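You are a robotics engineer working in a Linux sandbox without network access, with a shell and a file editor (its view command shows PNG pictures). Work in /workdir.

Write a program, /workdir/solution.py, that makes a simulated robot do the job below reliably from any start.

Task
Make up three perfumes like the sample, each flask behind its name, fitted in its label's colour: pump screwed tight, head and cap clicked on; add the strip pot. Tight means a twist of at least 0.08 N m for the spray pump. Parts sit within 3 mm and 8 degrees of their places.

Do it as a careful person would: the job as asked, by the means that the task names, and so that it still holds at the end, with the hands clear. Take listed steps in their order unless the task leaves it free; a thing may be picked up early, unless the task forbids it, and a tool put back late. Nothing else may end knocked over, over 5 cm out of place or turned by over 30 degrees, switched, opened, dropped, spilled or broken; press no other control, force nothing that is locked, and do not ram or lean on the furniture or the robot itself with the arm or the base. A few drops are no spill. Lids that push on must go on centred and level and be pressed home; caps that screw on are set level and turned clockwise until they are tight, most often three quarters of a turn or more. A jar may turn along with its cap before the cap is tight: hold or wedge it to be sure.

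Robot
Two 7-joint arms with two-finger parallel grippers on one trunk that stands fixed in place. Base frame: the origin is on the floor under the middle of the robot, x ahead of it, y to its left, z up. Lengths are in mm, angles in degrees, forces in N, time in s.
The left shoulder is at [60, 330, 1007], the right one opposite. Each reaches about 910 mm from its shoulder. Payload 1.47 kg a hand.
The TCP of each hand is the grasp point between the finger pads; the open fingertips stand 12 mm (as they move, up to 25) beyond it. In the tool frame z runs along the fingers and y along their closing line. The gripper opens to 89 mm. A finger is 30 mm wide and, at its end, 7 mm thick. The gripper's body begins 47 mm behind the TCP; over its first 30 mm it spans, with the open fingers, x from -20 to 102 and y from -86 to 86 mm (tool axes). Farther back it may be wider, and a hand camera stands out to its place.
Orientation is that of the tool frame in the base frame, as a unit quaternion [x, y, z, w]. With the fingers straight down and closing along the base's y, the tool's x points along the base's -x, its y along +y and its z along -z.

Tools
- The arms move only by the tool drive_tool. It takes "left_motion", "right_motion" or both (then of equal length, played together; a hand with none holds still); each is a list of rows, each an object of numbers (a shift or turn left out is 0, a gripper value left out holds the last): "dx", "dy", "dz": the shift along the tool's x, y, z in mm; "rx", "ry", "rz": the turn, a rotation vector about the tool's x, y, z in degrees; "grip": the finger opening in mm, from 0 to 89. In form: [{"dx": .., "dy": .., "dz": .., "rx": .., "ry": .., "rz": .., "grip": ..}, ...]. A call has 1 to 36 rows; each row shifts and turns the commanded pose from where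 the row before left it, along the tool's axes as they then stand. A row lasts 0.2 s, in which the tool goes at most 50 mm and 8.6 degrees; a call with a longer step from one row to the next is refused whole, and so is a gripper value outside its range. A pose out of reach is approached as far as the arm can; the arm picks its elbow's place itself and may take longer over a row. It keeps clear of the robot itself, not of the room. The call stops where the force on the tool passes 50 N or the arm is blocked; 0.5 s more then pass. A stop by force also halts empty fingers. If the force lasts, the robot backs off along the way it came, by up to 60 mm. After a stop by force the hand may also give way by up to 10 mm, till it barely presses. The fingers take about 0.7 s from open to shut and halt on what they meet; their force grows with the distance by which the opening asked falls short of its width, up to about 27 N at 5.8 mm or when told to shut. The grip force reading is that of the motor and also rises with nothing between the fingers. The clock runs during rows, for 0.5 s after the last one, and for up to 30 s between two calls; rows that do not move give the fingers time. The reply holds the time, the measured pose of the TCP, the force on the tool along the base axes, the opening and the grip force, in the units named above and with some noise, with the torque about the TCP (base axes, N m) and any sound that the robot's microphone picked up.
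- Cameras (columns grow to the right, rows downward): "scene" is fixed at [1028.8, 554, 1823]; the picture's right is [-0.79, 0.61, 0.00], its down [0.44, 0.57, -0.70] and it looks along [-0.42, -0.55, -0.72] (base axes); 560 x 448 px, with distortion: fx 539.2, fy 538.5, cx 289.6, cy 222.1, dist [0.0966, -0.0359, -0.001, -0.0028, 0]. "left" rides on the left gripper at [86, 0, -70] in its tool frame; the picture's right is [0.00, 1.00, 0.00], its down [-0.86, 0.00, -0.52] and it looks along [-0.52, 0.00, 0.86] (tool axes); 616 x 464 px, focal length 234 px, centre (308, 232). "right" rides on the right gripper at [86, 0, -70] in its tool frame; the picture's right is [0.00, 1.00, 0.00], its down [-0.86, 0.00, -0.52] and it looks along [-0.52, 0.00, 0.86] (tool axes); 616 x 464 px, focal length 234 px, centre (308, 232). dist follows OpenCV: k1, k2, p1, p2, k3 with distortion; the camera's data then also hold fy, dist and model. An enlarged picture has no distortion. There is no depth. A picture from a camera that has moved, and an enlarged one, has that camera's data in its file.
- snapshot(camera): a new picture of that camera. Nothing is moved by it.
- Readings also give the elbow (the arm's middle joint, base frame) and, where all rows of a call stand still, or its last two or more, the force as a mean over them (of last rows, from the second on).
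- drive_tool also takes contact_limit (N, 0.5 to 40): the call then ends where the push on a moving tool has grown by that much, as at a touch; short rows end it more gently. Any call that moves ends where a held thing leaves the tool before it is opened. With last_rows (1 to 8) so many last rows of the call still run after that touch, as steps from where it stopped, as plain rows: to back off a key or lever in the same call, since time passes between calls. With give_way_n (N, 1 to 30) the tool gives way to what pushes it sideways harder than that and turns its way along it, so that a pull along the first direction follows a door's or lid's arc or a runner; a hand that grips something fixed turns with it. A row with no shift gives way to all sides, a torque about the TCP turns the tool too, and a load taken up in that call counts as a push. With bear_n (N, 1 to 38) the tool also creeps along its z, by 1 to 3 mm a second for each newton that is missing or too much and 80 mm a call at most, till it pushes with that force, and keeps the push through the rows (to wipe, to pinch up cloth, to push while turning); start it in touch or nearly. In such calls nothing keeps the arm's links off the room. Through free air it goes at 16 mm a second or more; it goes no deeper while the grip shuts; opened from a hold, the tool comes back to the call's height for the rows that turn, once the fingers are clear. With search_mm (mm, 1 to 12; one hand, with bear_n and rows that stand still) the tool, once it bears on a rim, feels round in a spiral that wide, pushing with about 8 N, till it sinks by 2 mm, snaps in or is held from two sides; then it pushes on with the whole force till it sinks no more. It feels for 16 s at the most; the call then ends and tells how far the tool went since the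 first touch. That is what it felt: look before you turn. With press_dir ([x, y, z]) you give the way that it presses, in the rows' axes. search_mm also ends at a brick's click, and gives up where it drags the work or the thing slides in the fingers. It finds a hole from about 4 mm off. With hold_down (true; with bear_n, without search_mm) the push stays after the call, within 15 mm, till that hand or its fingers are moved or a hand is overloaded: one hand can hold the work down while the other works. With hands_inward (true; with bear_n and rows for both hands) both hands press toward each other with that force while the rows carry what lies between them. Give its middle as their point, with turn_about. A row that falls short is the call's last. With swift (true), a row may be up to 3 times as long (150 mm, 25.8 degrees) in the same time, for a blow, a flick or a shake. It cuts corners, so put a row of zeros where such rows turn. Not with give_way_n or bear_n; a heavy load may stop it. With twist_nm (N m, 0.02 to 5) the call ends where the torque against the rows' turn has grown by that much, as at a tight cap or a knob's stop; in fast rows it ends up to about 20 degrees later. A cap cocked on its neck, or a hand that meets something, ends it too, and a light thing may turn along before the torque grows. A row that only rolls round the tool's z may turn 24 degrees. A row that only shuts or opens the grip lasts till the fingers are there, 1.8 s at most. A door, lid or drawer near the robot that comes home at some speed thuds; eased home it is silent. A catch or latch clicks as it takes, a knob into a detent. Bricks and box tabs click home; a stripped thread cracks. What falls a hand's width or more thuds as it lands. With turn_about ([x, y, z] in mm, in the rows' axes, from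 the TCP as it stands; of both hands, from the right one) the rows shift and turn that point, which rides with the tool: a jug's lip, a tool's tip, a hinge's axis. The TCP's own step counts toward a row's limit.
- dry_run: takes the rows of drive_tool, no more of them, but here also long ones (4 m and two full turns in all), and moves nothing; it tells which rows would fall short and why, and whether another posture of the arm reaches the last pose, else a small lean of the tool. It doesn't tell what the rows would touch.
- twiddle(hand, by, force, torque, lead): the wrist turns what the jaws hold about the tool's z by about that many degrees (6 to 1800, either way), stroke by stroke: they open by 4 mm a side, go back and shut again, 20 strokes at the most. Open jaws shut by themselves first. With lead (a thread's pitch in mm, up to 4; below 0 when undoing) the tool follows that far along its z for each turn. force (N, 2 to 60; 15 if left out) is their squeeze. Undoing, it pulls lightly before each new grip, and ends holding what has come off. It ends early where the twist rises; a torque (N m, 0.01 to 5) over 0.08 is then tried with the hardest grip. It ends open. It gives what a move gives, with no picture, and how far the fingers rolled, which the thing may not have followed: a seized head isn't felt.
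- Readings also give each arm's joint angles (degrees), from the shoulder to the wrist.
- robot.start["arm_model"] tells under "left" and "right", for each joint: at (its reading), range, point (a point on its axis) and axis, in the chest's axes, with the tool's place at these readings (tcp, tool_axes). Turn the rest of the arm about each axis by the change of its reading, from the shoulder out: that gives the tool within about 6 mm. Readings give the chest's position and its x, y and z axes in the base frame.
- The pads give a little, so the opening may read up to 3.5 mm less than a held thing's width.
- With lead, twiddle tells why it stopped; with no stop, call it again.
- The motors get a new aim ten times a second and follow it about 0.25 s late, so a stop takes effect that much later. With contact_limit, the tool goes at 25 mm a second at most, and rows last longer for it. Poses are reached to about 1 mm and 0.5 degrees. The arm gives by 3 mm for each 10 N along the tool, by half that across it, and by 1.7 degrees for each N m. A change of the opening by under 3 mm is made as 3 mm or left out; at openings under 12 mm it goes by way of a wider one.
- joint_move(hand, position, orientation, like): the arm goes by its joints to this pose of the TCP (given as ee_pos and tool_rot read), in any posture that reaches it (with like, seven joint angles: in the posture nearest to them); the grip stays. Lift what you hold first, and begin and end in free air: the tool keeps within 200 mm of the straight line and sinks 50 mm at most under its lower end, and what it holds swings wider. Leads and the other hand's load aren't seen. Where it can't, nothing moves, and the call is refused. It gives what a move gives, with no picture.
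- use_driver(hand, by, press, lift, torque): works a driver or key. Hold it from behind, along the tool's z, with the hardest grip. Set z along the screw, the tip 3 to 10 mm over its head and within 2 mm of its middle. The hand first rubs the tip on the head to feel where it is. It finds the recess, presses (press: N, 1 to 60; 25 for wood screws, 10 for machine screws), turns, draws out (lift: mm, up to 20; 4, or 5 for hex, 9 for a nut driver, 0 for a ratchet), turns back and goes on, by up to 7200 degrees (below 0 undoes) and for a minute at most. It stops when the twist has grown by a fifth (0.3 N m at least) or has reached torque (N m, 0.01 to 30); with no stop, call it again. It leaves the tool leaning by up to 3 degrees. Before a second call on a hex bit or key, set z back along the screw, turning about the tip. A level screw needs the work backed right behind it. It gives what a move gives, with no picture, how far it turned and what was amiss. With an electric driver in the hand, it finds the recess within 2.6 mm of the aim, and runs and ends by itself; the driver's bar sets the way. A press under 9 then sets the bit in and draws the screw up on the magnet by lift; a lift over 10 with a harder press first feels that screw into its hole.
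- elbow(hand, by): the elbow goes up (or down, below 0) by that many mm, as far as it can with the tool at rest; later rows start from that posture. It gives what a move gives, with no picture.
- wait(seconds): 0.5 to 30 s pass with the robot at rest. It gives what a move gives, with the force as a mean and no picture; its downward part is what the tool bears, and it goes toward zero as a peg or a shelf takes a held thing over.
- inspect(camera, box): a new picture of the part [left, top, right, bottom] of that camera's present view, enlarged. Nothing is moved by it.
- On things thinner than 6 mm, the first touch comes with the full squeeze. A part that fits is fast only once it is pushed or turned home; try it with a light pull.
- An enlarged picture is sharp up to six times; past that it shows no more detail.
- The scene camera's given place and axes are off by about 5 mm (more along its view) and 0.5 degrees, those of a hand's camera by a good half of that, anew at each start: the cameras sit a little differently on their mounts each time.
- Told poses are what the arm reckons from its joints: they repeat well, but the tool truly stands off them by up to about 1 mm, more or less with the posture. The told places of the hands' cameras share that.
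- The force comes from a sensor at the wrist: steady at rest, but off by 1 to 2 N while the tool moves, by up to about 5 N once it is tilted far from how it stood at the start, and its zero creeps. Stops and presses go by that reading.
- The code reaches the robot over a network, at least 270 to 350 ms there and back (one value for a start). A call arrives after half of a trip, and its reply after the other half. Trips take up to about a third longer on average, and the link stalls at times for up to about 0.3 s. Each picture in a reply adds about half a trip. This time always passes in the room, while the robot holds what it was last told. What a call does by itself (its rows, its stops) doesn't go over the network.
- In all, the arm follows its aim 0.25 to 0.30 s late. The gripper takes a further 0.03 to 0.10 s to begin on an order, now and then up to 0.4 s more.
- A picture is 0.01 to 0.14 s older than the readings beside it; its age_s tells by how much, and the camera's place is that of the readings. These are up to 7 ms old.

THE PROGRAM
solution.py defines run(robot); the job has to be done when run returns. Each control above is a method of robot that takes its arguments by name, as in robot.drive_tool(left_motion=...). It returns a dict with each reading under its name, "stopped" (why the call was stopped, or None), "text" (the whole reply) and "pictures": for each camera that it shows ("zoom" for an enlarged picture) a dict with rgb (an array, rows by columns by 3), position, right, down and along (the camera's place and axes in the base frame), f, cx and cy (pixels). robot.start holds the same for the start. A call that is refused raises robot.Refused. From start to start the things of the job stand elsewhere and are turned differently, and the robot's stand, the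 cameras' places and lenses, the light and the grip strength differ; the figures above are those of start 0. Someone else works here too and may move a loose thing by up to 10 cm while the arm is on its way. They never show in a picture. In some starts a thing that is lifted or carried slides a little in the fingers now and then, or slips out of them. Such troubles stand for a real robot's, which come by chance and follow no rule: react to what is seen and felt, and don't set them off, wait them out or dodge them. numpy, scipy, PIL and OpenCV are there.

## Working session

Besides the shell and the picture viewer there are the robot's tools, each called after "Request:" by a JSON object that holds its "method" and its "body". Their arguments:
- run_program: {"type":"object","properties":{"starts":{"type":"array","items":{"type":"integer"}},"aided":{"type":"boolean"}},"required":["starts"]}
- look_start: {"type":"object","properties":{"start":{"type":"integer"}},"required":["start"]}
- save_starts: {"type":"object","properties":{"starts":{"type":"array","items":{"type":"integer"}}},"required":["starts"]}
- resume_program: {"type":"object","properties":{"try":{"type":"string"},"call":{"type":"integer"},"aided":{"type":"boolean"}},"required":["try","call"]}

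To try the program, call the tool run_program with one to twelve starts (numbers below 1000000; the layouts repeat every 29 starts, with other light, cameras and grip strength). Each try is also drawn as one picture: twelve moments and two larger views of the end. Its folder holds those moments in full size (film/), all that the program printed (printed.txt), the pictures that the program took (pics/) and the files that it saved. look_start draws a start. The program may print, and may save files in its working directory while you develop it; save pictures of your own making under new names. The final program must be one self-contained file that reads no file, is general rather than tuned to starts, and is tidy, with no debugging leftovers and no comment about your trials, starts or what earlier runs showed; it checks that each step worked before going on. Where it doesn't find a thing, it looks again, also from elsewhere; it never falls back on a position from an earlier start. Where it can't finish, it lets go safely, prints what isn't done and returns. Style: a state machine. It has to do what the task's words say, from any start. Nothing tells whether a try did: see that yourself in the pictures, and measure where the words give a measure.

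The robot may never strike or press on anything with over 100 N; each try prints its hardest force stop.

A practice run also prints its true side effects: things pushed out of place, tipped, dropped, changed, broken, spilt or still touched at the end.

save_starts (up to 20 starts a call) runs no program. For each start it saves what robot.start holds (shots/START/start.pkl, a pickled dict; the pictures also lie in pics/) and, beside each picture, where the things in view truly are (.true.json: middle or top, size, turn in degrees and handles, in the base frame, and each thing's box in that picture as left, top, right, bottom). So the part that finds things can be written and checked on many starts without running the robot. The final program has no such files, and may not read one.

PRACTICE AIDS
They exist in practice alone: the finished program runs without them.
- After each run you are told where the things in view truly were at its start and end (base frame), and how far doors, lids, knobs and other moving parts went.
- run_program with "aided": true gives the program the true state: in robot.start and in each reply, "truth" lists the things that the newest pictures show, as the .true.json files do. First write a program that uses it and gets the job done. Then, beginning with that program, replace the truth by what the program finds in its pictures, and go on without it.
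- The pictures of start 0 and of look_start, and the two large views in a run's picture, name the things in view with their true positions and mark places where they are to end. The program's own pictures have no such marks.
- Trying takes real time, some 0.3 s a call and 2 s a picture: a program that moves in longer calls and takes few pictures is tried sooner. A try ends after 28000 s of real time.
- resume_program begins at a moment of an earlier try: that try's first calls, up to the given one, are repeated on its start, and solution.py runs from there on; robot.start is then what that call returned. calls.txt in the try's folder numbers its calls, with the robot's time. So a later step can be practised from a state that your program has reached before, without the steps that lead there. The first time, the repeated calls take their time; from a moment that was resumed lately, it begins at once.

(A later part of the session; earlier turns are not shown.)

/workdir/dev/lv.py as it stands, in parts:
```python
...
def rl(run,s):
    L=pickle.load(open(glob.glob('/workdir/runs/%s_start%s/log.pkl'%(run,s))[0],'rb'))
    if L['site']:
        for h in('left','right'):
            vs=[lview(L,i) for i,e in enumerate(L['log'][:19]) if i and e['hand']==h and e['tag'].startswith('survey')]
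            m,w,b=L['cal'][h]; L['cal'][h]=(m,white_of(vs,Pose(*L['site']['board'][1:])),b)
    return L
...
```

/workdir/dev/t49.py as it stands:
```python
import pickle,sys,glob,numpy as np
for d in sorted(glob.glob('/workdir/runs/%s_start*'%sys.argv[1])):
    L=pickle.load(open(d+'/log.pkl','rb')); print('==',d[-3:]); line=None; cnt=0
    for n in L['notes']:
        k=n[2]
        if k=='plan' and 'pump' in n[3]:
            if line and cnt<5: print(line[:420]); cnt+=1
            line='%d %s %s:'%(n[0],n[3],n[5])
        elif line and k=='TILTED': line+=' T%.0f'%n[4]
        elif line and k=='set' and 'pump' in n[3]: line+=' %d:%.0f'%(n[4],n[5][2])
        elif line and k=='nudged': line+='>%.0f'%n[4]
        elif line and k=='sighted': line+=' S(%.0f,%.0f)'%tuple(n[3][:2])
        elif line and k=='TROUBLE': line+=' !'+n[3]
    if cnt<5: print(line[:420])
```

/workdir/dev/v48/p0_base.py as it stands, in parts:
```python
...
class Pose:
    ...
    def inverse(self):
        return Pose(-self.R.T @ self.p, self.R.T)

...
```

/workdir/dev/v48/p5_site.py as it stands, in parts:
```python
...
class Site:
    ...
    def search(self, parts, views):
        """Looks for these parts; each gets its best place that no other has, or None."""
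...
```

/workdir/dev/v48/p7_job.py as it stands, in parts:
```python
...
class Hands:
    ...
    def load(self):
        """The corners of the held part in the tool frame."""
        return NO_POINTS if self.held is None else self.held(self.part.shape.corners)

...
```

```bash
cd /workdir/dev; python3 t49.py 042; diff v47/p7_job.py v48/p7_job.py; diff <(grep -n "def set" -A60 final_v44.txt | cut -d- -f2-) <(grep -n "def set(" -A60 p7_job.py| cut -d- -f2-) | head -120
```

```text
== 254
126 gold pump r5.0 20/9>20/-16 w21: 20:5>0
210 black pump r5.0 20/-71>20/-28 w21: 20:-0
286 red pump r4.3 9/-53>10/-21 w21: 10:0
== 260
233 gold pump r5.0 20/-32>20/-45 w21: 20:5>5 20:1
303 black pump r4.5 10/15>9/-38 w21: 10:4>0
369 red pump r3.4 0/56>0/-32 w21: 0:4>1
== 261
130 gold pump r4.2 10/15>9/-88 w21: 10:0
187 black pump r3.4 0/-72>0/-19 w21: 0:-2
243 red pump r3.4 0/-59>0/-13 w21: 0:0
== 262
123 gold pump r5.0 20/19>20/-39 w21: 20:5>4 20:4>0
196 black pump r15.9 0/61>0/-82 w17 REST: 0:1
212 red pump r3.6 0/88>0/-11 w21: 0:-0
269 black pump r8.3 9/6>80/-83 w21: 80:6>3
== 263
128 gold pump r5.0 20/14>20/-29 w21: 20:4>1
232 black pump r4.3 9/-68>9/-7 w21: 10:4>3 10:-1
312 red pump r4.3 10/-19>9/-1 w21: 10:3>0 !PICK
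== 264
125 gold pump r5.0 20/27>20/-39 w21: 20:0
186 black pump r4.4 9/81>9/-32 w21: 10:4>0
254 red pump r3.6 0/-88>0/-41 w21: 0:4>1
== 265
123 gold pump r3.6 0/-6>0/-34 w21: 0:-0
184 black pump r3.4 0/53>0/-29 w21: 0:-1
248 red pump r15.0 24/-79>23/98 w17 REST: 24:-0
269 red pump l7.1 9/-91>80/90 w21: 80:7>4 S(55,4) 74:19 S(55,4) 74:19 S(56,2) 76:18 S(56,0) 76:18 S(56,2) 78:17 S(55,4) 74:18 S(56,0) 76:18 S(55,4) 76:16 S(56,0) 78:18 S(56,0) 76:18 S(56,0) 78:17 S(55,4) 76:19 S(56,2) 76:18 S(38,0) !SET !PICK !PICK !PICK !PICK !PICK !PICK
== 266
123 gold pump r4.3 10/2>9/23 w21: 10:4>-0
187 black pump r3.4 0/79>0/-33 w21: 0:3>-2
253 red pump r3.4 0/1>0/-28 w21: 0:-0 !CARRY !PICK !PICK !PICK !PICK !PICK !PLAN !PICK !PICK
== 267
122 gold pump r3.5 0/-6>0/70 w21: 0:-0
184 black pump r18.9 12/63>12/20 w17 REST: 12:0
200 red pump r18.7 12/-100>23/-9 w17 REST: 24:0
220 red pump l8.1 9/133>80/90 w21: 80:6>5 S(51,0) 62:16 S(56,0) 76:15 S(51,-2) 62:15 S(56,0) 78:16 S(51,0) 62:15 S(56,0) 76:15 S(51,0) 62:16 S(56,0) 78:2
367 black pump l8.4 9/-7>80/86 w21: 80:6>6 S(51,-2) 62:14 S(51,2) 62:15 S(51,-0) 62:14 S(51,-0) 62:15 S(51,-2) 62:14 S(50,-0) 60:16 S(51,-0) 62:15 S(51,-0) 62:14 S(51,-0) 62:15 S(51,-2) 62:14 S(51,0) 62:14 S(50,-4) 62:15 S(51,-0) 62:14 S(51,-0) !SET
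== 268
378 gold pump r4.2 10/54>9/34 w21: 10:0
439 black pump r3.5 0/52>0/7 w21: 0:-0
495 red pump r3.4 0/53>0/-16 w21: 0:-0 !CARRY
== 269
123 gold pump r5.0 20/-12>20/-39 w21: 20:4>-0
187 black pump r4.3 10/65>9/-32 w21: 10:-3
253 red pump r3.6 0/17>0/-10 w21: 0:5>-0
== 270
207 gold pump r3.4 0/-15>0/-30 w21: 0:32 S(-0,0) 0:31 S(-4,0) 4:30 S(-4,0) 4:29 S(-4,0) 4:29 S(-2,0) 2:30 S(-2,0) 2:28 S(-4,0) 4:30 S(-4,0) 4:29 S(-2,0) 2:29 S(-4,0) 4:28 S(-4,0) 4:25 S(-4,0) 4:27 S(-6,0) 6:26 S(-6,0) !SET
396 black pump r3.4 0/-11>0/-25 w21: 0:0
452 red pump r3.4 0/7>0/-19 w21: 0:4>0
511 gold pump r3.4 0/61>0/14 w21: 0:32 S(0,0) 0:32 S(-2,0) 2:31 S(-2,0) 2:30 S(-2,0) 2:30 S(-2,0) 2:31 S(-2,0) 2:29 S(-2,0) 2:31 S(-2,0) 2:30 S(-2,0) 2:29 S(-2,0) 2:31 S(-2,0) 2:29 S(-2,0) 2:30 S(-4,0) 4:30 S(-2,0) !SET
701 gold pump r3.4 0/-53>0/74 w21: 0:32 S(-2,0) 2:32 S(-2,0) 2:33 S(-2,0) 2:32 S(-2,0) 2:33 S(-2,0) 2:33 S(-2,0) 2:32 S(-2,0) 2:33 S(-0,0) 0:32 S(-2,0) 2:32 S(-2,0) 2:34 S(-2,0) 2:31 S(-0,0) 0:33 S(-2,0) 2:32 S(-2,0) !SET
215c215
<     def survey_views(self, arm, stand):
---
>     def survey_views(self, arm, board):
218,219c218,219
<         for x, y in ((-37, 130), (-37, 300), (-127, 230), (60, 215)):
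<             point = vec(*stand.p[:2], BOARD_Z) + (x, y * arm.side, 0) + shift
---
>         for x, y in ((-60, 130), (-60, 300), (-150, 230), (37, 215)):
>             point = board.p + (x, y * arm.side, 0) + shift
248c248
<         self.site, self.scans = None, self.scans + 1
---
>         self.scans += 1
250c250,251
<         stand = self.find_stand(self.arms[0])
---
>         former, stand = self.site, self.find_stand(self.arms[0])
>         board = former.board if self.steps else stand @ Pose(-STAND)
253c254
<             close, wide = self.stand_views(arm, stand), self.survey_views(arm, stand)
---
>             close, wide = self.stand_views(arm, stand), self.survey_views(arm, board)
260c261
<             arm.white = white_of(close + wide, seen)
---
>             arm.white = white_of(close + wide, board)
269c270
<         self.site = Site(stand, find_board(views, stand))
---
>         self.site = Site(stand, find_board(views, board))
271c272,275
<         self.list_steps(views)
---
>         if self.steps:
>             self.follow_stand(former, views)
>         else:
>             self.list_steps(views)
275,278c279,286
<         for x, y in ((580, 100), (580, -50), (580, 250), (700, 100), (460, 100)):
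<             if self.travel(arm, viewpoint(vec(x, y, STAND_Z), 330, 0, 31)):
<                 stand = spot_stand(arm.picture((308, 232), 1.0))
<                 if stand:
---
>         """The stand's rough pose, from as many places above the table as it takes."""
>         views = []
>         for x, y in ((580, 100), (580, -50), (460, 100), (700, 100), (580, 250)):
>             if self.travel(arm, viewpoint(vec(x, y, STAND_Z), 330, 0, 31), OPEN):
>                 views.append(arm.picture((308, 232), 1.0))
>                 match, stand = spot_stand(views)
>                 note("spot", len(views), match, stand.p, heading(stand.R[:, 0]))
>                 if match > 0.7 - 0.04 * len(views):
300a309,321
>     def follow_stand(self, former, views):
>         """Carries the steps over from the former site: the stand has been moved, with all that is on it."""
>         moved = self.site.stand @ former.stand.inverse()
>         placed = [step.part for step in self.steps if step.placed]
>         for part in placed:
>             part.pose = moved @ part.pose
>         for step in self.steps:
>             step.entry, step.seat = moved @ step.entry, moved @ step.seat
>             step.part.hints = [moved @ hint for hint in step.part.hints]
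>         self.site.parts = former.parts
>         self.site.search([part for part in former.parts if part not in placed], views)
>         note("moved", self.site.stand.p - former.stand.p, heading(moved.R[:, 0]), self.arms[0].bias)
> 
302c323
<         """Looks anew for all parts that are not at their places."""
---
>         """Checks that the stand has not been moved, and looks anew for all parts that are not at their places."""
306c327
<             views += self.survey_views(arm, self.site.stand)
---
>             views += self.survey_views(arm, self.site.board)
309c330,331
<         return State.CHOOSE
---
>         note("stand", stand_likeness(views, self.site.stand))
>         return State.CHOOSE if stand_likeness(views, self.site.stand) > 0.55 else State.SURVEY
417c439
<         """Lowers the part till it touches; where it does not go in, tries again a little aside."""
---
>         """Lowers the part till it touches; where it does not go in, lifts it and tries a little aside."""
423a446,447
>             if attempt and not arm.can_follow([self.hover(goal, arm.opening), goal]):
>                 break
428c452
<             note("set", part, attempt, arm.pose.p - goal.p)
---
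>             note("set", part, round(float(angle_between(goal.R[:, 2], -Z))), arm.pose.p - goal.p)
431c455,456
<             if arm.pose.p[2] - goal.p[2] < 8 and (not self.move.final or self.engages(goal.p[2], attempt)):
---
>             short = arm.pose.p[2] - goal.p[2]
>             if short < 8 and (not self.move.final or self.engages(goal.p[2])):
433a459,460
>             if part.kind == "pump" and short > 5.5:
>                 self.sight_tube()
438c465,475
<     def engages(self, level, attempt):
---
>     def sight_tube(self):
>         """Looks how the pump is tilted between the pads, since its tube has missed."""
>         arm, start, views = self.arm, self.arm.aim, []
>         for back in (100, 50, 0):
>             arm.go(start.shifted(vec(-back, 0, 15)))
>             views.append(arm.look_at(arm.pose(self.held.p), 45))
>         note("swivel", self.part, self.held, 0)
>         self.held = self.part.tilted_in_grip(views, self.held)
>         note("sighted", self.held.R[:, 2] * 57.3)
> 
>     def engages(self, level):
448c485
<             return arm.pose.p[2] - level < 2.5 or attempt > 4
---
>             return arm.pose.p[2] - level < 3
1,64c1,2
< 901:    def settle(self, part, views, pose):
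<         """The exact pose and likeness of a part that rests near this pose."""
<         if abs(pose.R[2, 2]) < 0.7 or not part.shape.round:
<             shifts = plan_points(Pose(np.zeros(3)), *[np.arange(-4.5, 5, 1.5)] * 2).reshape(-1, 3)
<             poses = [Pose(pose.p, rot(Z * yaw) @ pose.R) for yaw in range(-16, 17, 4)]
<             scores = np.array([part.likeness(views, p, shifts, 1.5) for p in poses])
<             k, n = np.unravel_index(scores.argmax(), scores.shape)
<             pose = poses[k].shifted(shifts[n])
<         pose = part.fitted(views, pose, vec(8, 8, 0.2, 0.2, 0.2, 10), (3, 2, 1))
<         return part.likeness(views, pose)[0], pose
< 
<     def stance_at(self, part, views, pose):
<         """Of this pose and the other ways to rest at its place, the one whose outline fits most sharply."""
<         foot = vec(*pose.p[:2], self.height(self.ground, pose.p))
<         others = [Pose(foot + Z * lift, rot(Z * yaw) @ axes)
<                   for axes, lift, period in self.stances(part) for yaw in range(0, period, 30)]
<         poses = [self.settle(part, views, rough)[1] for rough in [pose] + others]
<         return max(poses, key=lambda exact: part.likeness(views, exact, slack=0.4)[0])
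< 
<     def astray(self, point):
<         """How unlikely a place is for a part, by its distance from the board."""
<         outside = abs(self.board.inverse()(point)[:2]) - vec(*BOARD_SIZE) / 2
<         return np.clip(outside.max() / 300, 0, 0.25)
< 
<     def search(self, parts, views):
<         """Looks for these parts; each gets its best place that no other has, or None."""
<         for view in views:
<             view.hide_behind(self.tops)
<         offers = []
<         for part in parts:
<             rough = [(score, pose) for score, pose in self.candidates(part, views)
<                      if all(np.linalg.norm(pose.p - decoy) > 12 for decoy in part.decoys)]
<             poses = [pose for score, pose in rough[:6] if score > 0.7 * rough[0][0]]
<             offers += [(*self.settle(part, views, pose), part) for pose in part.hints + poses]
<             part.pose = None
<         for score, pose, part in sorted(offers, key=lambda offer: self.astray(offer[1].p) - offer[0]):
<             taken = any(np.linalg.norm(other.pose.p - pose.p) < 0.8 * (other.shape.half[0] + part.shape.half[0])
<                         for other in self.parts if other.pose and (other.paint != part.paint or not other.hints))
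<             if score > 0.5 and not taken and part.pose is None:
<                 part.pose = pose
<         for part in parts:
<             if part.pose is None:
<                 part.decoys = []
< 
< 
< # ---------------------------------------------------------------- planning
< 
< FINGER_PLAY = 4.0
< NO_POINTS = np.zeros((0, 3))
< 
< 
< @dataclass
< class Grasps:
<     """Ways to hold a part with the same tool axes (in the part's frame): TCP places and their costs."""
<     R: np.ndarray
<     width: float
<     places: np.ndarray
<     costs: np.ndarray
< 
< 
< @lru_cache(maxsize=None)
< -
< 1619:    def set(self):
<         """Lowers the part till it touches; where it does not go in, tries again a little aside."""
---
> 438:    def set(self):
>         """Lowers the part till it touches; where it does not go in, lifts it and tries a little aside."""
65a4
>         arm.clicked = False
69a9,10
>             if attempt and not arm.can_follow([self.hover(goal, arm.opening), goal]):
>                 break
73a15
>             note("set", part, round(float(angle_between(goal.R[:, 2], -Z))), arm.pose.p - goal.p)
76c18,19
<             if arm.pose.p[2] - goal.p[2] < 8 and (not self.move.final or self.engages(goal.p[2], attempt)):
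---
>             short = arm.pose.p[2] - goal.p[2]
>             if short < 8 and (not self.move.final or self.engages(goal.p[2])):
78a22,23
>             if part.kind == "pump" and short > 5.5:
>                 self.sight_tube()
83c28,38
<     def engages(self, level, attempt):
---
>     def sight_tube(self):
>         """Looks how the pump is tilted between the pads, since its tube has missed."""
>         arm, start, views = self.arm, self.arm.aim, []
>         for back in (100, 50, 0):
>             arm.go(start.shifted(vec(-back, 0, 15)))
>             views.append(arm.look_at(arm.pose(self.held.p), 45))
>         note("swivel", self.part, self.held, 0)
>         self.held = self.part.tilted_in_grip(views, self.held)
>         note("sighted", self.held.R[:, 2] * 57.3)
> 
>     def engages(self, level):
87,88c42,44
<             step.fast = arm.press(PRESS_IN_GRIP, level - step.travel - 1.5)
<             return step.fast or level - arm.pose.p[2] > 0.35 * step.travel
---
>             arm.press(PRESS_IN_GRIP, level - step.travel - 1.5)
>             note("pressed", self.part, arm.clicked, arm.pose.p[2] - level)
>             return arm.clicked or level - arm.pose.p[2] > 0.35 * step.travel
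91c47,48
<             return arm.pose.p[2] - level < 2.5 or attempt > 4
---
>             note("nudged", self.part, arm.pose.p[2] - level)
>             return arm.pose.p[2] - level < 3
100c57,60
<         return self.step.finishing() if self.move.final else State.CHOOSE
---
>         if not self.move.final:
>             return State.CHOOSE
>         self.step.fast = self.step.clicks and self.arm.clicked
>         return self.step.finishing()
102,123d61
<     # -- making a part fast
< 
<     def screw(self):
```

```bash
cd /workdir/dev; ls ../runs | cut -d_ -f1 | uniq -c | tail -25; cat > t54.py <<'E'
import pickle,sys,glob,numpy as np
# all pump sets with level grips
for d in sorted(glob.glob('/workdir/runs/0[234]*_start*/log.pkl')):
    try: L=pickle.load(open(d,'rb'))
    except Exception: continue
    line=None; out=[]
    for n in L['notes']:
        k=n[2]
        if k=='plan' and 'pump' in n[3]:
            if line: out.append(line)
            line='%d %s %s:'%(n[0],n[3],n[5] if len(n)>5 else n[4])
        elif k=='plan':
            if line: out.append(line)
            line=None
        elif line and k=='TILTED': line+=' T%.0f'%n[4]
        elif line and k=='set' and 'pump' in n[3]:
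            try: line+=' %d:%.0f'%(n[4],n[5][2])
            except Exception: line+=' ?'
        elif line and k=='nudged': line+='>%.1f'%n[4]
        elif line and k=='sighted': line+=' S'
        elif line and k=='stroke': 
            if not line.endswith('K'): line+=' K'
        elif line and k=='TROUBLE': line+=' !'+n[3]
    if line: out.append(line)
    import re
    for l in out:
        m=re.search(r'>(\d+)/',l)
        if m and int(m.group(1))>=55 and 'REST' not in l: print(d.split('/')[3],l[:200])
E
python3 t54.py
```

```text
      1 013
      2 014
     12 015
      4 016
     10 017
      8 018
     12 019
     12 020
     10 021
     12 022
     12 023
     12 024
     12 030
     12 031
      2 032
     12 033
     12 034
     12 035
     12 036
      1 037
      1 038
      8 039
      6 040
      6 041
     12 042
020_start117 300 black pump r8.1 10/-19>80/-83 w21: 0:1 K
020_start136 263 red pump r8.4 9/28>80/-86 w21: 0:0 K
021_start3 440 black pump r8.5 9/122>80/-83 w21: 0:-1 K
021_start55 269 black pump l8.2 9/-93>80/86 w21: 0:-0 K
021_start8 365 gold pump r7.1 10/90>80/-86 w21: 0:-0 K
022_start14 311 gold pump l7.0 9/14>80/-111 w21: 0:0 K
022_start4 318 red pump l7.1 9/-93>80/90 w21: 0:-1 K
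032_start238 223 black pump l8.2 9/-8>80/87 w21: 0:2>0.3 K
032_start238 281 red pump l8.1 9/132>80/90 w21: 0:0 K
033_start236 274 red pump l7.1 10/-91>80/90 w21: 0:1 K
035_start32 478 black pump l8.9 10/-7>80/79 w21: 0:-0 K
035_start32 534 gold pump l6.6 10/-42>80/-106 w21: 0:7>7.1 1:7>7.2 2:7>7.1 3:7>7.3 4:7>7.1 5:7>7.0 K !SCREW K !SCREW K !SCREW K !SCREW K !SCREW
035_start33 364 red pump l7.1 9/44>80/90 w21: 0:-1 K
035_start35 312 black pump l8.2 10/-54>80/86 w21: 0:-0 K
035_start35 368 red pump l7.1 9/-9>80/90 w21: 0:1 K
035_start36 402 gold pump l6.7 10/0>80/-102 w21: 0:4>0.4 K
035_start37 321 red pump r9.0 10/-18>80/-79 w21: 0:4>0.4 K
035_start42 371 black pump l8.1 9/-46>80/71 w21: 0:-0 K
035_start42 430 red pump r11.3 10/75>80/-66 w21: 0:4>0.9 K
036_start252 269 red pump r8.5 10/28>80/-86 w21: 0:-1 K
036_start255 257 gold pump r7.0 9/-89>80/-99 w21: 0:-0 K
036_start258 272 black pump l8.4 9/-93>80/86 w21: 0:0 K
039_start243 1006 gold pump r10.4 60/-114>59/102 w21: !PICK
039_start245 1103 black pump l6.7 30/-132>59/-69 w21: 60:14 60:14 60:14 60:14 60:14 53:15 53:15 53:15 53:15 53:15 67:15 67:15 67:15 67:15 67:15 46:14 46:14 46:14 46:14 46:14 74:16 74:16 74:16 74:16 74:16 39:13 39:
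039_start245 1999 black pump l8.8 30/47>59/-112 w21: 60:13 60:13 60:14 60:13 60:13 67:12 67:13 67:13 67:13 67:13 53:12 53:13 53:13 53:12 53:13 74:12 74:12 74:12 74:13 74:12 46:13 46:13 46:13 46:13 46:13 81:13 81:1
039_start245 2297 gold pump l7.8 10/-74>80/83 w21: 80:-1 K
039_start250 544 red pump l8.0 10/-88>80/76 w21: 80:0 K
039_start260 808 gold pump r8.0 10/28>80/-76 w21: !PICK !SCREW K !SCREW K !SCREW K !SCREW
042_start262 269 black pump r8.3 9/6>80/-83 w21: 80:6>2.7 K
042_start265 269 red pump l7.1 9/-91>80/90 w21: 80:7>4.0 S 74:19 S 74:19 S 76:18 S 76:18 S 78:17 S 74:18 S 76:18 S 76:16 S 78:18 S 76:18 S 78:17 S 76:19 S 76:18 S !SET
042_start267 220 red pump l8.1 9/133>80/90 w21: 80:6>5.2 S 62:16 S 76:15 S 62:15 S 78:16 S 62:15 S 76:15 S 62:16 S 78:2 K
042_start267 367 black pump l8.4 9/-7>80/86 w21: 80:6>5.9 S 62:14 S 62:15 S 62:14 S 62:15 S 62:14 S 60:16 S 62:15 S 62:14 S 62:15 S 62:14 S 62:14 S 62:15 S 62:14 S !SET
042_start270 2042 gold pump r9.0 9/49>80/-99 w21: 80:32 S 80:31 S 80:33 S 78:31 S 78:33 S 78:32 S 78:31 S 78:33 S 78:32 S 78:31 S 78:33 S 78:31 S 78:33 S 78:32 S !SET
042_start270 2235 gold pump r8.5 10/-123>80/-99 w21: 80:31 S 78:31 S 78:32 S 80:31 S 78:31 S 78:32 S 80:31 S 80:33 S 78:31 S 78:31 S 78:32 S 80:31 S 80:33 S 78:31 S !SET
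```

```bash
cd /workdir/dev; for f in p0_base p1_arm p2_view p4_things p5_site p6_plan; do diff v47/$f.py v48/$f.py; diff v48/$f.py $f.py; done; diff v48/p7_job.py p7_job.py; python3 no.py 042 265 | sed -n '/^269/,/^300/p' | head -20; python3 cl.py 042 265 268 292; python3 no.py 033 236 | sed -n '/^274/,/^300/p' | head; python3 cl.py 033 236 273 292
```

```text
161a162,180
>     def tilted_in_grip(self, views, held):
>         """The held part's pose in the tool frame, tilted as it shows in views against different ground."""
>         view = views[0]
>         own, white = (np.min([v.paints[paint] for v in views], 0) / 255 - 0.3 for paint in (self.paint, "white"))
>         evidence = np.float32(np.dstack([own, 3 * white]) * (view.free > 0)[..., None])[::2, ::2]
>         play = round(8 * view.scale(view.tool(held.p)))
> 
>         def match(tilted):
>             pose, drawn = view.tool @ tilted, np.zeros_like(view.free)
>             for piece in sorted(self.shape.pieces, key=lambda piece: view.scale(pose(piece.corners.mean(0)))):
>                 fill_hull(drawn, view.project(pose(piece.corners)), 1 if piece.paint == "own" else 2)
>             pattern = np.float32(drawn[play:-play:2, play:-play:2, None] == (1, 2))
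>             return cv2.matchTemplate(evidence, pattern, cv2.TM_CCORR).max()
> 
>         forward = unit(np.cross(Y, held.R[:, 2]))
>         level = rot(forward * (90 - angle_between(Y, held.R[:, 2]))) @ held.R
>         return max((Pose(held.p, rot(Y * pitch) @ rot(forward * side) @ level)
>                     for pitch in range(-44, 45, 2) for side in range(-8, 9, 2)), key=match)
> 
269/40 plan red pump 0 l7.1 9/-91>80/90 w21
270/41 there red pump 0.99 [-0.35 -0.18 -0.03] 1.00 
272/42 there red pump 0.88 [-0.21 0.32 -0.05] 1.00 
273/42 grip red pump 21.20 21.40
277/42 set red pump 80 [0.2 -0.2 7.4]
282/42 press 8.20 False
282/42 nudged red pump 3.98
289/45 swivel red pump  0
289/45 sighted [55.0 4.0 -15.7]
292/45 set red pump 74 [-0.1 0.4 18.7]
299/48 swivel red pump  0
299/48 sighted [55.0 4.0 -15.7]
302/48 set red pump 74 [-0.4 -0.2 18.6]
309/51 swivel red pump  0
309/51 sighted [55.6 2.0 -13.8]
312/51 set red pump 76 [-0.0 1.0 17.9]
319/54 swivel red pump  0
319/54 sighted [55.6 0.0 -13.8]
322/54 set red pump 76 [-0.6 0.2 18.0]
329/57 swivel red pump  0
268 dry_run left_mo=5 every row is in reach
269 left_mo=17 [566.6, 126.1, 827.5] F [-0.4, 0.3, -0.5] w 29.2 J [-10, 31, 40, 108, -37, 54, -68] 
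271 left_mo=7 contact=5.0 [566.8, 126.0, 798.5] F [-0.5, -0.1, -0.3] w 29.2 J [-9, 34, 38, 108, -40, 51, -66] 
273 left_mo=1 [567.1, 126.1, 798.8] F [-0.5, -0.2, -0.1] w 21.2 J [-9, 34, 38, 108, -40, 51, -66] 
274 dry_run left_mo=8 every row is in reach
275 left_mo=28 [587.7, -100.0, 912.8] F [-0.5, 0.0, -0.4] w 21.2 J [50, 52, 14, 77, -91, 90, 128] 
276 left_mo=1 [587.5, -100.2, 912.7] F [-0.5, 0.1, -0.6] w 21.2 J [50, 52, 14, 77, -91, 90, 128] 
277 left_mo=33 contact=4.0 [587.9, -100.5, 859.0] F [-0.4, 0.1, -0.7] w 21.2 J [51, 58, 13, 75, -92, 90, 132] stopped in row 25 (left hand): the force on the tool changed by as much as was asked; the commanded pose now lies on the
278 left_mo=1 [586.8, -100.9, 856.8] F [-0.3, 0.0, -0.6] w 21.2 J [51, 58, 13, 75, -92, 90, 132] 
279 left_mo=1 [588.1, -100.3, 855.6] F [-1.7, 1.0, 2.2] w 21.2 J [51, 58, 13, 74, -92, 90, 132] 
280 left_mo=1 [588.4, -100.4, 855.4] F [-2.6, 1.3, 5.3] w 21.2 J [52, 59, 13, 74, -92, 90, 132] 
281 left_mo=1 [588.5, -100.4, 855.4] F [-1.4, 1.3, 7.5] w 21.2 J [51, 58, 13, 75, -92, 89, 132] 
282 left_mo=1 [587.7, -100.2, 855.6] F [1.0, -0.1, 0.2] w 21.2 J [51, 58, 13, 75, -92, 89, 132] 
283 left_mo=4 [587.0, -100.8, 913.5] F [-0.5, -0.1, -1.2] w 21.2 J [51, 51, 13, 78, -90, 89, 128] 
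284 left_mo=3 [487.3, -100.1, 929.2] F [-0.6, -0.1, -1.1] w 21.2 J [56, 42, 16, 91, -84, 97, 134] 
286 left_mo=2 [538.2, -99.7, 928.6] F [-0.8, -0.3, -1.2] w 21.2 J [54, 45, 14, 85, -87, 93, 130] 
288 left_mo=2 [587.7, -100.2, 928.8] F [-0.8, -0.2, -1.0] w 21.2 J [51, 50, 14, 78, -90, 90, 127] 
290 dry_run left_mo=2 every row is in reach
291 left_mo=1 [586.8, -98.9, 915.4] F [-0.5, 0.2, -1.2] w 21.2 J [48, 47, 16, 81, -88, 85, 130] 
292 left_mo=33 contact=4.0 [587.6, -98.0, 872.3] F [-0.4, 0.0, -0.1] w 21.2 J [48, 52, 14, 80, -89, 84, 134] stopped in row 20 (left hand): the force on the tool changed by as much as was asked; the commanded pose now lies on the
274/40 plan red pump 0 l7.1 10/-91>80/90 w21
275/41 there red pump 0.99 [0.2 1.2 0.0] 1.00 
277/42 there red pump 0.96 [0.1 1.1 -0.1] 1.00 
278/42 grip red pump 21.10 21.40
282/42 set red pump 0 [-0.3 0.7 1.2]
292/42 stroke red pump 149.77 149.77 None [-0.07 0.06 -0.02] [-0.7 -2.0 0.3]
296/42 stroke red pump 149.92 299.70 None [0.00 0.06 -0.02] [-1.3 -0.8 0.6]
300/42 stroke red pump 149.67 449.36 None [0.02 0.06 0.00] [-0.6 -0.2 4.4]
273 dry_run left_mo=6 every row is in reach
274 left_mo=19 [567.8, 125.7, 829.3] F [0.3, 0.3, 0.1] w 29.1 J [44, 25, -20, 110, -2, 46, -92] 
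276 left_mo=7 contact=5.0 [568.4, 126.3, 799.5] F [0.2, 0.4, 0.5] w 29.1 J [43, 28, -19, 110, -1, 42, -92] 
278 left_mo=1 [568.3, 126.0, 799.8] F [0.2, 0.4, 0.3] w 21.1 J [43, 28, -19, 110, -1, 42, -92] 
279 dry_run left_mo=8 every row is in reach
280 left_mo=28 [586.1, -101.2, 913.5] F [0.2, 0.3, 0.3] w 21.1 J [96, 68, -60, 82, -33, 54, 113] 
281 left_mo=1 [586.1, -101.1, 913.5] F [0.2, 0.3, 0.3] w 21.1 J [96, 68, -60, 82, -33, 54, 113] 
282 left_mo=33 contact=4.0 [586.5, -100.7, 852.3] F [0.9, 0.2, 0.8] w 21.1 J [93, 75, -57, 79, -32, 54, 117] stopped in row 28 (left hand): the force on the tool changed by as much as was asked; the commanded pose now lies on the
283 left_mo=1 [585.3, -101.0, 852.3] F [0.2, 0.3, 0.3] w 29.1 J [94, 75, -57, 79, -32, 54, 117] 
284 left_mo=2 [585.4, -101.1, 881.5] F [0.1, 0.4, 0.2] w 29.1 J [94, 72, -59, 81, -33, 54, 115] 
285 dry_run left_mo=5 every row is in reach
286 left_mo=23 [338.5, 469.5, 1080.2] F [0.6, 0.1, 0.1] w 29.1 J [123, 36, -158, 127, 12, 86, -40] 
287 dry_run right_m=11 every row is in reach
288 dry_run right_m=5 every row is in reach
289 right_m=19 [605.8, -89.4, 885.1] F [-0.3, -0.1, 0.4] w 29.1 J [18, 29, 7, 92, -4, 59, -79] 
290 right_m=6 contact=5.0 [605.8, -89.5, 862.7] F [-0.1, -0.3, 0.8] w 29.1 J [18, 30, 7, 94, -4, 56, -79] 
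291 right_m=1 [605.6, -89.5, 862.6] F [-0.3, -0.2, 0.8] w 21.8 J [18, 30, 7, 94, -4, 56, -79] 
292 right_m=19 twist_n=0.15 [605.5, -89.9, 862.5] F [-0.7, -2.0, 0.3] w 21.8 J [40, 32, -19, 93, 12, 57, 62] 
```

```bash
cd /workdir/dev; cat > t55.py <<'E'
from lv import *
for run,s,idx in (('042',265,(41,42,43,45,46)),('042',267,None)):
    L=rl(run,s)
    if idx is None:
        idx=[i for i,e in enumerate(L['log']) if 'pump' in e['tag']][:40]
    for i in idx:
        e=L['log'][i]; h=e['hand']; r=e['read']
        tcp=Pose(np.array(r[h+'_ee_pos']),Rotation.from_quat(r[h+'_tool_rot']).as_matrix())
        out=[]
        for t in e['truth']:
            nm=t.get('name')
            if ('pump' in nm or 'flask' in nm):
                c=np.array(t.get('centre') or t.get('middle'))
                if np.linalg.norm(c-tcp.p)<70: out.append((nm,c.round(1).tolist(),tcp.inverse()(c).round(1).tolist(),t.get('tilt')))
        print(s,i,e['n'],e['tag'],tcp.p,out)
E
python3 t55.py 2>&1 | cut -c1-330
```

```text
265 41 270 pick red pump [566.6 126.1 827.5] [('spray pump', [580.0, 149.0, 778.0], [-17.6, -1.2, 53.3], 89)]
265 42 272 pick red pump [566.8 126.  798.5] [('spray pump', [580.0, 149.0, 778.0], [-22.6, -0.9, 24.7], 89)]
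265 43 285 set red pump [ 487.3 -100.1  929.2] [('rose flask', [504.0, -90.0, 881.0], [-44.0, -0.3, 27.8], 1), ('spray pump', [504.0, -90.0, 899.0], [-26.3, -0.3, 24.6], 1)]
265 45 289 set red pump [ 587.7 -100.2  928.8] [('rose flask', [604.0, -90.0, 881.0], [-43.7, -0.6, 27.3], 1), ('spray pump', [604.0, -91.0, 898.0], [-27.0, 0.2, 23.8], 1)]
265 46 295 set red pump [486.9 -97.9 930.5] [('rose flask', [501.0, -93.0, 881.0], [-43.4, -0.6, 28.0], 7), ('spray pump', [502.0, -92.0, 898.0], [-26.8, 0.2, 24.6], 7)]
267 31 119 look gold pump [ 626.9 -248.5  951.3] []
267 32 123 pick gold pump [ 683.5 -240.4  871.7] [('spray pump', [683.0, -240.0, 805.0], [-0.8, -0.4, 66.7], 0)]
267 33 125 pick gold pump [ 683.8 -240.   844.5] [('spray pump', [683.0, -240.0, 805.0], [-1.0, -0.0, 39.5], 0)]
267 34 181 look black pump [ 475.6 -282.7  920.6] []
267 35 185 pick black pump [ 543.9 -288.4  851.7] []
267 36 187 pick black pump [ 543.7 -288.6  805.5] [('spray pump', [536.0, -264.0, 778.0], [12.2, -18.1, 30.7], 89)]
267 37 197 look red pump [ 624.4 -320.3  908. ] []
267 38 201 pick red pump [ 644.9 -285.8  850. ] []
267 39 203 pick red pump [ 645.3 -285.3  805.5] [('spray pump', [631.0, -265.0, 779.0], [-11.3, 17.8, 29.6], 90)]
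267 40 217 look red pump [606.5 129.9 908.2] []
267 41 221 pick red pump [656.9 149.1 828.5] [('spray pump', [670.0, 127.0, 778.0], [-16.6, 0.6, 54.2], 88)]
267 42 223 pick red pump [657.5 149.  799.4] [('spray pump', [670.0, 127.0, 778.0], [-21.3, 0.2, 25.4], 88)]
267 43 234 set red pump [ 487.  -101.5  927.9] [('rose flask', [505.0, -91.0, 883.0], [-40.5, -0.2, 28.4], 1), ('spray pump', [504.0, -91.0, 900.0], [-23.9, -0.7, 24.6], 1)]
267 44 236 set red pump [ 537.  -102.3  928.3] [('rose flask', [555.0, -91.0, 883.0], [-40.8, -0.8, 28.9], 1), ('spray pump', [555.0, -91.0, 900.0], [-24.1, -0.9, 25.9], 1)]
267 45 238 set red pump [ 587.  -102.7  927.8] [('rose flask', [605.0, -91.0, 882.0], [-41.3, -1.3, 29.2], 1), ('spray pump', [605.0, -91.0, 900.0], [-23.6, -1.3, 26.0], 1)]
267 46 244 set red pump [489.  -99.4 933.6] [('rose flask', [494.0, -96.0, 884.0], [-40.8, -0.4, 28.9], 17), ('spray pump', [498.0, -94.0, 901.0], [-23.7, -0.1, 24.7], 17)]
267 47 246 set red pump [539.9 -98.9 933.8] [('rose flask', [545.0, -96.0, 885.0], [-40.2, 0.1, 28.3], 17), ('spray pump', [549.0, -93.0, 901.0], [-23.7, -0.5, 25.1], 17)]
267 48 248 set red pump [589.6 -99.3 933. ] [('rose flask', [595.0, -96.0, 884.0], [-40.1, -0.1, 28.8], 17), ('spray pump', [599.0, -93.0, 900.0], [-23.7, -0.7, 25.6], 17)]
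267 49 254 set red pump [ 486.3 -101.5  928.8] [('rose flask', [501.0, -92.0, 883.0], [-40.3, -1.0, 27.9], 3), ('spray pump', [502.0, -92.0, 900.0], [-23.6, -0.4, 24.7], 3)]
267 50 256 set red pump [ 536.9 -101.7  929.2] [('rose flask', [552.0, -93.0, 883.0], [-40.8, -0.1, 27.8], 3), ('spray pump', [552.0, -92.0, 900.0], [-24.1, -0.9, 24.3], 3)]
267 51 258 set red pump [ 586.6 -101.4  929. ] [('rose flask', [602.0, -92.0, 883.0], [-40.4, -0.5, 28.4], 3), ('spray pump', [602.0, -92.0, 900.0], [-23.9, -0.5, 24.4], 3)]
267 52 264 set red pump [492.2 -98.4 933.8] [('rose flask', [496.0, -94.0, 885.0], [-40.5, -0.2, 27.8], 17), ('spray pump', [500.0, -92.0, 902.0], [-23.4, -0.5, 23.8], 17)]
267 53 266 set red pump [542.6 -98.4 933.7] [('rose flask', [546.0, -93.0, 885.0], [-40.5, -1.2, 27.8], 17), ('spray pump', [550.0, -91.0, 901.0], [-24.2, -1.5, 24.3], 17)]
267 54 268 set red pump [591.7 -98.4 933.3] [('rose flask', [596.0, -93.0, 884.0], [-40.6, -0.7, 28.8], 17), ('spray pump', [600.0, -91.0, 901.0], [-23.5, -1.1, 24.8], 17)]
267 55 274 set red pump [ 484.1 -101.5  929.2] [('rose flask', [501.0, -91.0, 883.0], [-41.0, -0.7, 29.2], 1), ('spray pump', [501.0, -91.0, 901.0], [-23.4, -0.7, 25.4], 1)]
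267 56 276 set red pump [ 534.8 -100.9  928.9] [('rose flask', [551.0, -91.0, 883.0], [-40.9, -0.6, 28.1], 1), ('spray pump', [551.0, -91.0, 900.0], [-24.3, -0.5, 24.6], 1)]
267 57 278 set red pump [ 584.6 -101.   928.9] [('rose flask', [601.0, -91.0, 883.0], [-40.9, -0.5, 28.3], 1), ('spray pump', [601.0, -91.0, 900.0], [-24.3, -0.5, 24.8], 1)]
267 58 284 set red pump [ 492.3 -100.3  933.8] [('rose flask', [497.0, -97.0, 885.0], [-40.5, -0.5, 27.8], 17), ('spray pump', [502.0, -94.0, 901.0], [-23.6, -0.6, 25.5], 17)]
267 59 286 set red pump [ 542.7 -100.5  933.9] [('rose flask', [547.0, -97.0, 885.0], [-40.7, -0.8, 27.6], 17), ('spray pump', [552.0, -94.0, 902.0], [-23.0, -0.9, 24.9], 17)]
267 60 288 set red pump [ 591.9 -100.6  933.6] [('rose flask', [597.0, -96.0, 884.0], [-40.8, -1.4, 29.0], 17), ('spray pump', [602.0, -94.0, 901.0], [-23.3, -0.6, 25.8], 17)]
267 61 294 set red pump [486.5 -97.9 929.9] [('rose flask', [501.0, -90.0, 883.0], [-41.4, 0.4, 27.5], 3), ('spray pump', [502.0, -89.0, 901.0], [-23.6, 0.1, 24.4], 3)]
267 62 296 set red pump [536.  -99.3 929.3] [('rose flask', [552.0, -90.0, 883.0], [-40.4, -0.2, 29.3], 3), ('spray pump', [552.0, -90.0, 900.0], [-23.9, -0.1, 25.1], 3)]
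267 63 298 set red pump [587.2 -99.5 929.4] [('rose flask', [601.0, -90.0, 883.0], [-40.9, -1.4, 27.5], 3), ('spray pump', [602.0, -90.0, 900.0], [-24.2, -0.9, 24.2], 3)]
267 64 304 set red pump [490.7 -99.4 932.8] [('rose flask', [494.0, -97.0, 885.0], [-40.4, -0.5, 25.9], 17), ('spray pump', [498.0, -95.0, 901.0], [-24.2, -0.2, 22.4], 17)]
267 65 306 set red pump [ 539.9 -101.6  933.2] [('rose flask', [545.0, -98.0, 884.0], [-40.6, -0.6, 28.5], 17), ('spray pump', [549.0, -95.0, 901.0], [-23.3, -1.2, 24.9], 17)]
267 66 308 set red pump [ 589.6 -101.   933.2] [('rose flask', [594.0, -97.0, 884.0], [-40.8, -1.3, 28.1], 17), ('spray pump', [599.0, -95.0, 901.0], [-23.3, -0.5, 24.9], 17)]
267 67 361 look black pump [537.4 129.1 908.5] []
267 68 368 pick black pump [603.  134.  829.9] [('spray pump', [580.0, 147.0, 778.0], [-17.0, -1.0, 55.7], 89)]
267 69 370 pick black pump [602.6 133.7 800.4] [('spray pump', [580.0, 147.0, 778.0], [-21.9, -1.4, 26.6], 89)]
267 70 382 set black pump [486.7 -37.8 926.8] [('cedar flask', [506.0, -26.0, 884.0], [-38.3, -0.7, 29.6], 2), ('spray pump', [505.0, -27.0, 901.0], [-21.8, -0.3, 25.4], 2)]
```

```bash
cd /workdir/dev; cat > t56.py <<'E'
import sys,pickle,glob,numpy as np
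for run,s,a,b in (('042',265,277,283),('042',267,228,234),('042',267,374,381),('042',262,276,283),('042',260,239,246),('035',32,540,548)):
    L=pickle.load(open(glob.glob('/workdir/runs/%s_start%s/log.pkl'%(run,s))[0],'rb'))
    print(run,s)
    for c in L['calls']:
        if a<=c['n']<=b and c['name']=='drive_tool':
            h=[k[:-7] for k in c['kw'] if 'motion' in k][0]; r=c['read']
            print(' ',c['n'],list(c['kw'].items())[1:],r[h+'_ee_pos'],r[h+'_contact_force'],r[h+'_moment'],r[h+'_opening'],c['extra'][:60],c['extra'][-60:])
E
python3 t56.py
```

```text
042 265
  277 [('contact_limit', 4.0)] [587.9, -100.5, 859.0] [-0.4, 0.1, -0.7] [-0.06, -0.13, 0.07] 21.2 stopped in row 25 (left hand): the force on the tool changed ose now lies on the row's line, as far along as the tool got
  278 [] [586.8, -100.9, 856.8] [-0.3, 0.0, -0.6] [-0.06, -0.13, 0.07] 21.2  
  279 [] [588.1, -100.3, 855.6] [-1.7, 1.0, 2.2] [-0.01, -0.08, 0.09] 21.2  
  280 [] [588.4, -100.4, 855.4] [-2.6, 1.3, 5.3] [0.05, -0.09, 0.13] 21.2  
  281 [] [588.5, -100.4, 855.4] [-1.4, 1.3, 7.5] [0.06, -0.23, 0.11] 21.2  
  282 [] [587.7, -100.2, 855.6] [1.0, -0.1, 0.2] [-0.07, -0.25, 0.05] 21.2  
  283 [] [587.0, -100.8, 913.5] [-0.5, -0.1, -1.2] [-0.07, -0.12, 0.08] 21.2  
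042 267
  228 [('contact_limit', 4.0)] [587.0, -101.6, 857.1] [0.1, 0.3, 0.6] [-0.04, 0.04, -0.02] 21.6 stopped in row 26 (left hand): the force on the tool changed ose now lies on the row's line, as far along as the tool got
  229 [] [586.8, -101.9, 857.1] [0.3, 1.0, 2.9] [0.03, -0.04, -0.02] 21.6  
  230 [] [587.2, -101.7, 856.9] [-1.1, 2.1, 6.9] [0.1, -0.04, 0.01] 21.6  
  231 [] [585.7, -102.0, 856.4] [0.4, 1.0, -1.3] [0.02, -0.01, -0.05] 21.6  
  232 [] [586.2, -101.5, 912.7] [0.1, 0.6, -0.8] [-0.02, 0.02, -0.08] 21.6  
  233 [] [487.0, -101.5, 927.9] [0.1, 0.2, -0.7] [-0.04, 0.05, -0.03] 21.6  
042 267
  374 [] [584.8, -36.6, 914.1] [0.0, 0.1, 0.0] [-0.02, 0.03, -0.02] 21.2  
  375 [('contact_limit', 4.0)] [585.6, -37.1, 856.4] [0.2, 0.5, 1.1] [0.03, -0.04, -0.01] 21.2 stopped in row 27 (left hand): the force on the tool changed ose now lies on the row's line, as far along as the tool got
  376 [] [585.4, -36.9, 856.0] [0.8, 0.9, 4.7] [0.06, -0.05, -0.05] 21.2  
  377 [] [586.6, -36.8, 855.3] [-0.2, 1.8, 7.5] [0.13, -0.13, -0.04] 21.2  
  378 [] [583.5, -37.2, 854.2] [0.9, 0.0, -1.2] [-0.03, -0.06, -0.06] 21.2  
  379 [] [585.6, -37.4, 856.8] [-0.8, -0.4, -1.0] [-0.03, 0.1, 0.02] 21.2  
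  380 [] [586.0, -37.1, 913.3] [-0.4, 0.1, -0.7] [-0.03, 0.03, -0.06] 21.2  
  381 [] [486.7, -37.8, 926.8] [-0.3, 0.0, -0.7] [-0.02, 0.03, -0.03] 21.2  
042 262
  276 [] [635.6, 35.9, 915.6] [-1.3, 2.5, -4.2] [-0.37, -0.58, -0.2] 21.2  
  277 [('contact_limit', 4.0)] [635.2, 36.1, 858.7] [-1.5, 2.5, -4.9] [-0.35, -0.59, -0.17] 21.2 stopped in row 26 (right hand): the force on the tool change ose now lies on the row's line, as far along as the tool got
  278 [] [634.9, 36.4, 856.6] [-1.4, 2.5, -4.7] [-0.35, -0.58, -0.19] 21.2  
  279 [] [635.5, 36.3, 856.0] [-0.9, 2.5, -1.3] [-0.34, -0.61, -0.2] 21.2  
  280 [] [635.3, 35.9, 855.8] [-0.8, 2.1, 1.3] [-0.34, -0.66, -0.19] 21.2  
  281 [] [634.9, 36.4, 855.9] [-0.4, 2.1, -3.0] [-0.39, -0.68, -0.18] 21.2  
  282 [] [634.5, 36.3, 856.6] [-1.4, 2.4, -4.2] [-0.37, -0.59, -0.17] 29.6  
  283 [] [634.6, 36.3, 885.3] [-1.4, 2.4, -4.3] [-0.38, -0.61, -0.19] 29.6  
042 260
  239 [] [607.5, 143.6, 928.7] [0.0, 0.3, -0.4] [0.0, -0.03, -0.01] 21.3  
  240 [] [607.5, 143.6, 928.6] [0.0, -0.1, -0.1] [0.06, -0.03, 0.01] 21.3  
  241 [('contact_limit', 4.0)] [606.7, 144.2, 871.5] [0.5, -0.5, 0.9] [0.03, 0.01, 0.02] 21.3 stopped in row 26 (right hand): the force on the tool change ose now lies on the row's line, as far along as the tool got
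  242 [] [607.1, 143.8, 871.1] [0.7, -1.5, 3.1] [0.01, 0.02, 0.01] 21.3  
  243 [] [607.0, 144.3, 871.1] [0.3, -2.7, 6.3] [-0.05, 0.01, 0.02] 21.3  
  244 [] [607.5, 143.5, 870.6] [-0.1, -3.3, 8.2] [-0.09, 0.02, 0.02] 21.3  
  245 [] [605.6, 144.1, 871.8] [0.2, -0.3, -0.9] [-0.07, -0.03, -0.01] 21.3  
  246 [] [606.0, 144.6, 928.8] [-0.1, 0.3, -0.7] [-0.01, -0.04, -0.02] 21.3  
035 32
  540 [] [658.9, 113.4, 912.4] [-0.6, -0.6, -0.2] [0.02, 0.0, 0.1] 21.1  
  541 [] [658.9, 113.4, 912.5] [-0.6, -0.6, -0.3] [0.0, 0.0, 0.1] 21.1  
  542 [('contact_limit', 4.0)] [659.2, 113.9, 857.5] [-0.6, -0.7, 0.3] [-0.02, 0.01, 0.12] 21.1 stopped in row 25 (left hand): the force on the tool changed ose now lies on the row's line, as far along as the tool got
  543 [] [659.3, 113.9, 857.3] [-1.4, 0.2, 4.3] [-0.1, 0.06, 0.12] 21.1  
  544 [] [659.6, 113.7, 857.3] [-1.5, 0.5, 7.1] [-0.16, 0.1, 0.09] 21.1  
  545 [] [658.8, 113.9, 857.6] [0.0, -0.8, 0.8] [-0.05, 0.01, 0.08] 21.1  
  546 [] [658.9, 113.6, 912.3] [-0.4, -0.2, -0.4] [-0.01, 0.02, 0.08] 21.1  
  547 [] [659.3, 114.0, 912.3] [-0.4, -0.4, -0.7] [-0.05, 0.03, 0.08] 21.1  
  548 [('contact_limit', 4.0)] [659.0, 113.7, 857.7] [-0.4, -0.8, 0.5] [-0.05, 0.02, 0.09] 21.1 stopped in row 25 (left hand): the force on the tool changed ose now lies on the row's line, as far along as the tool got
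```

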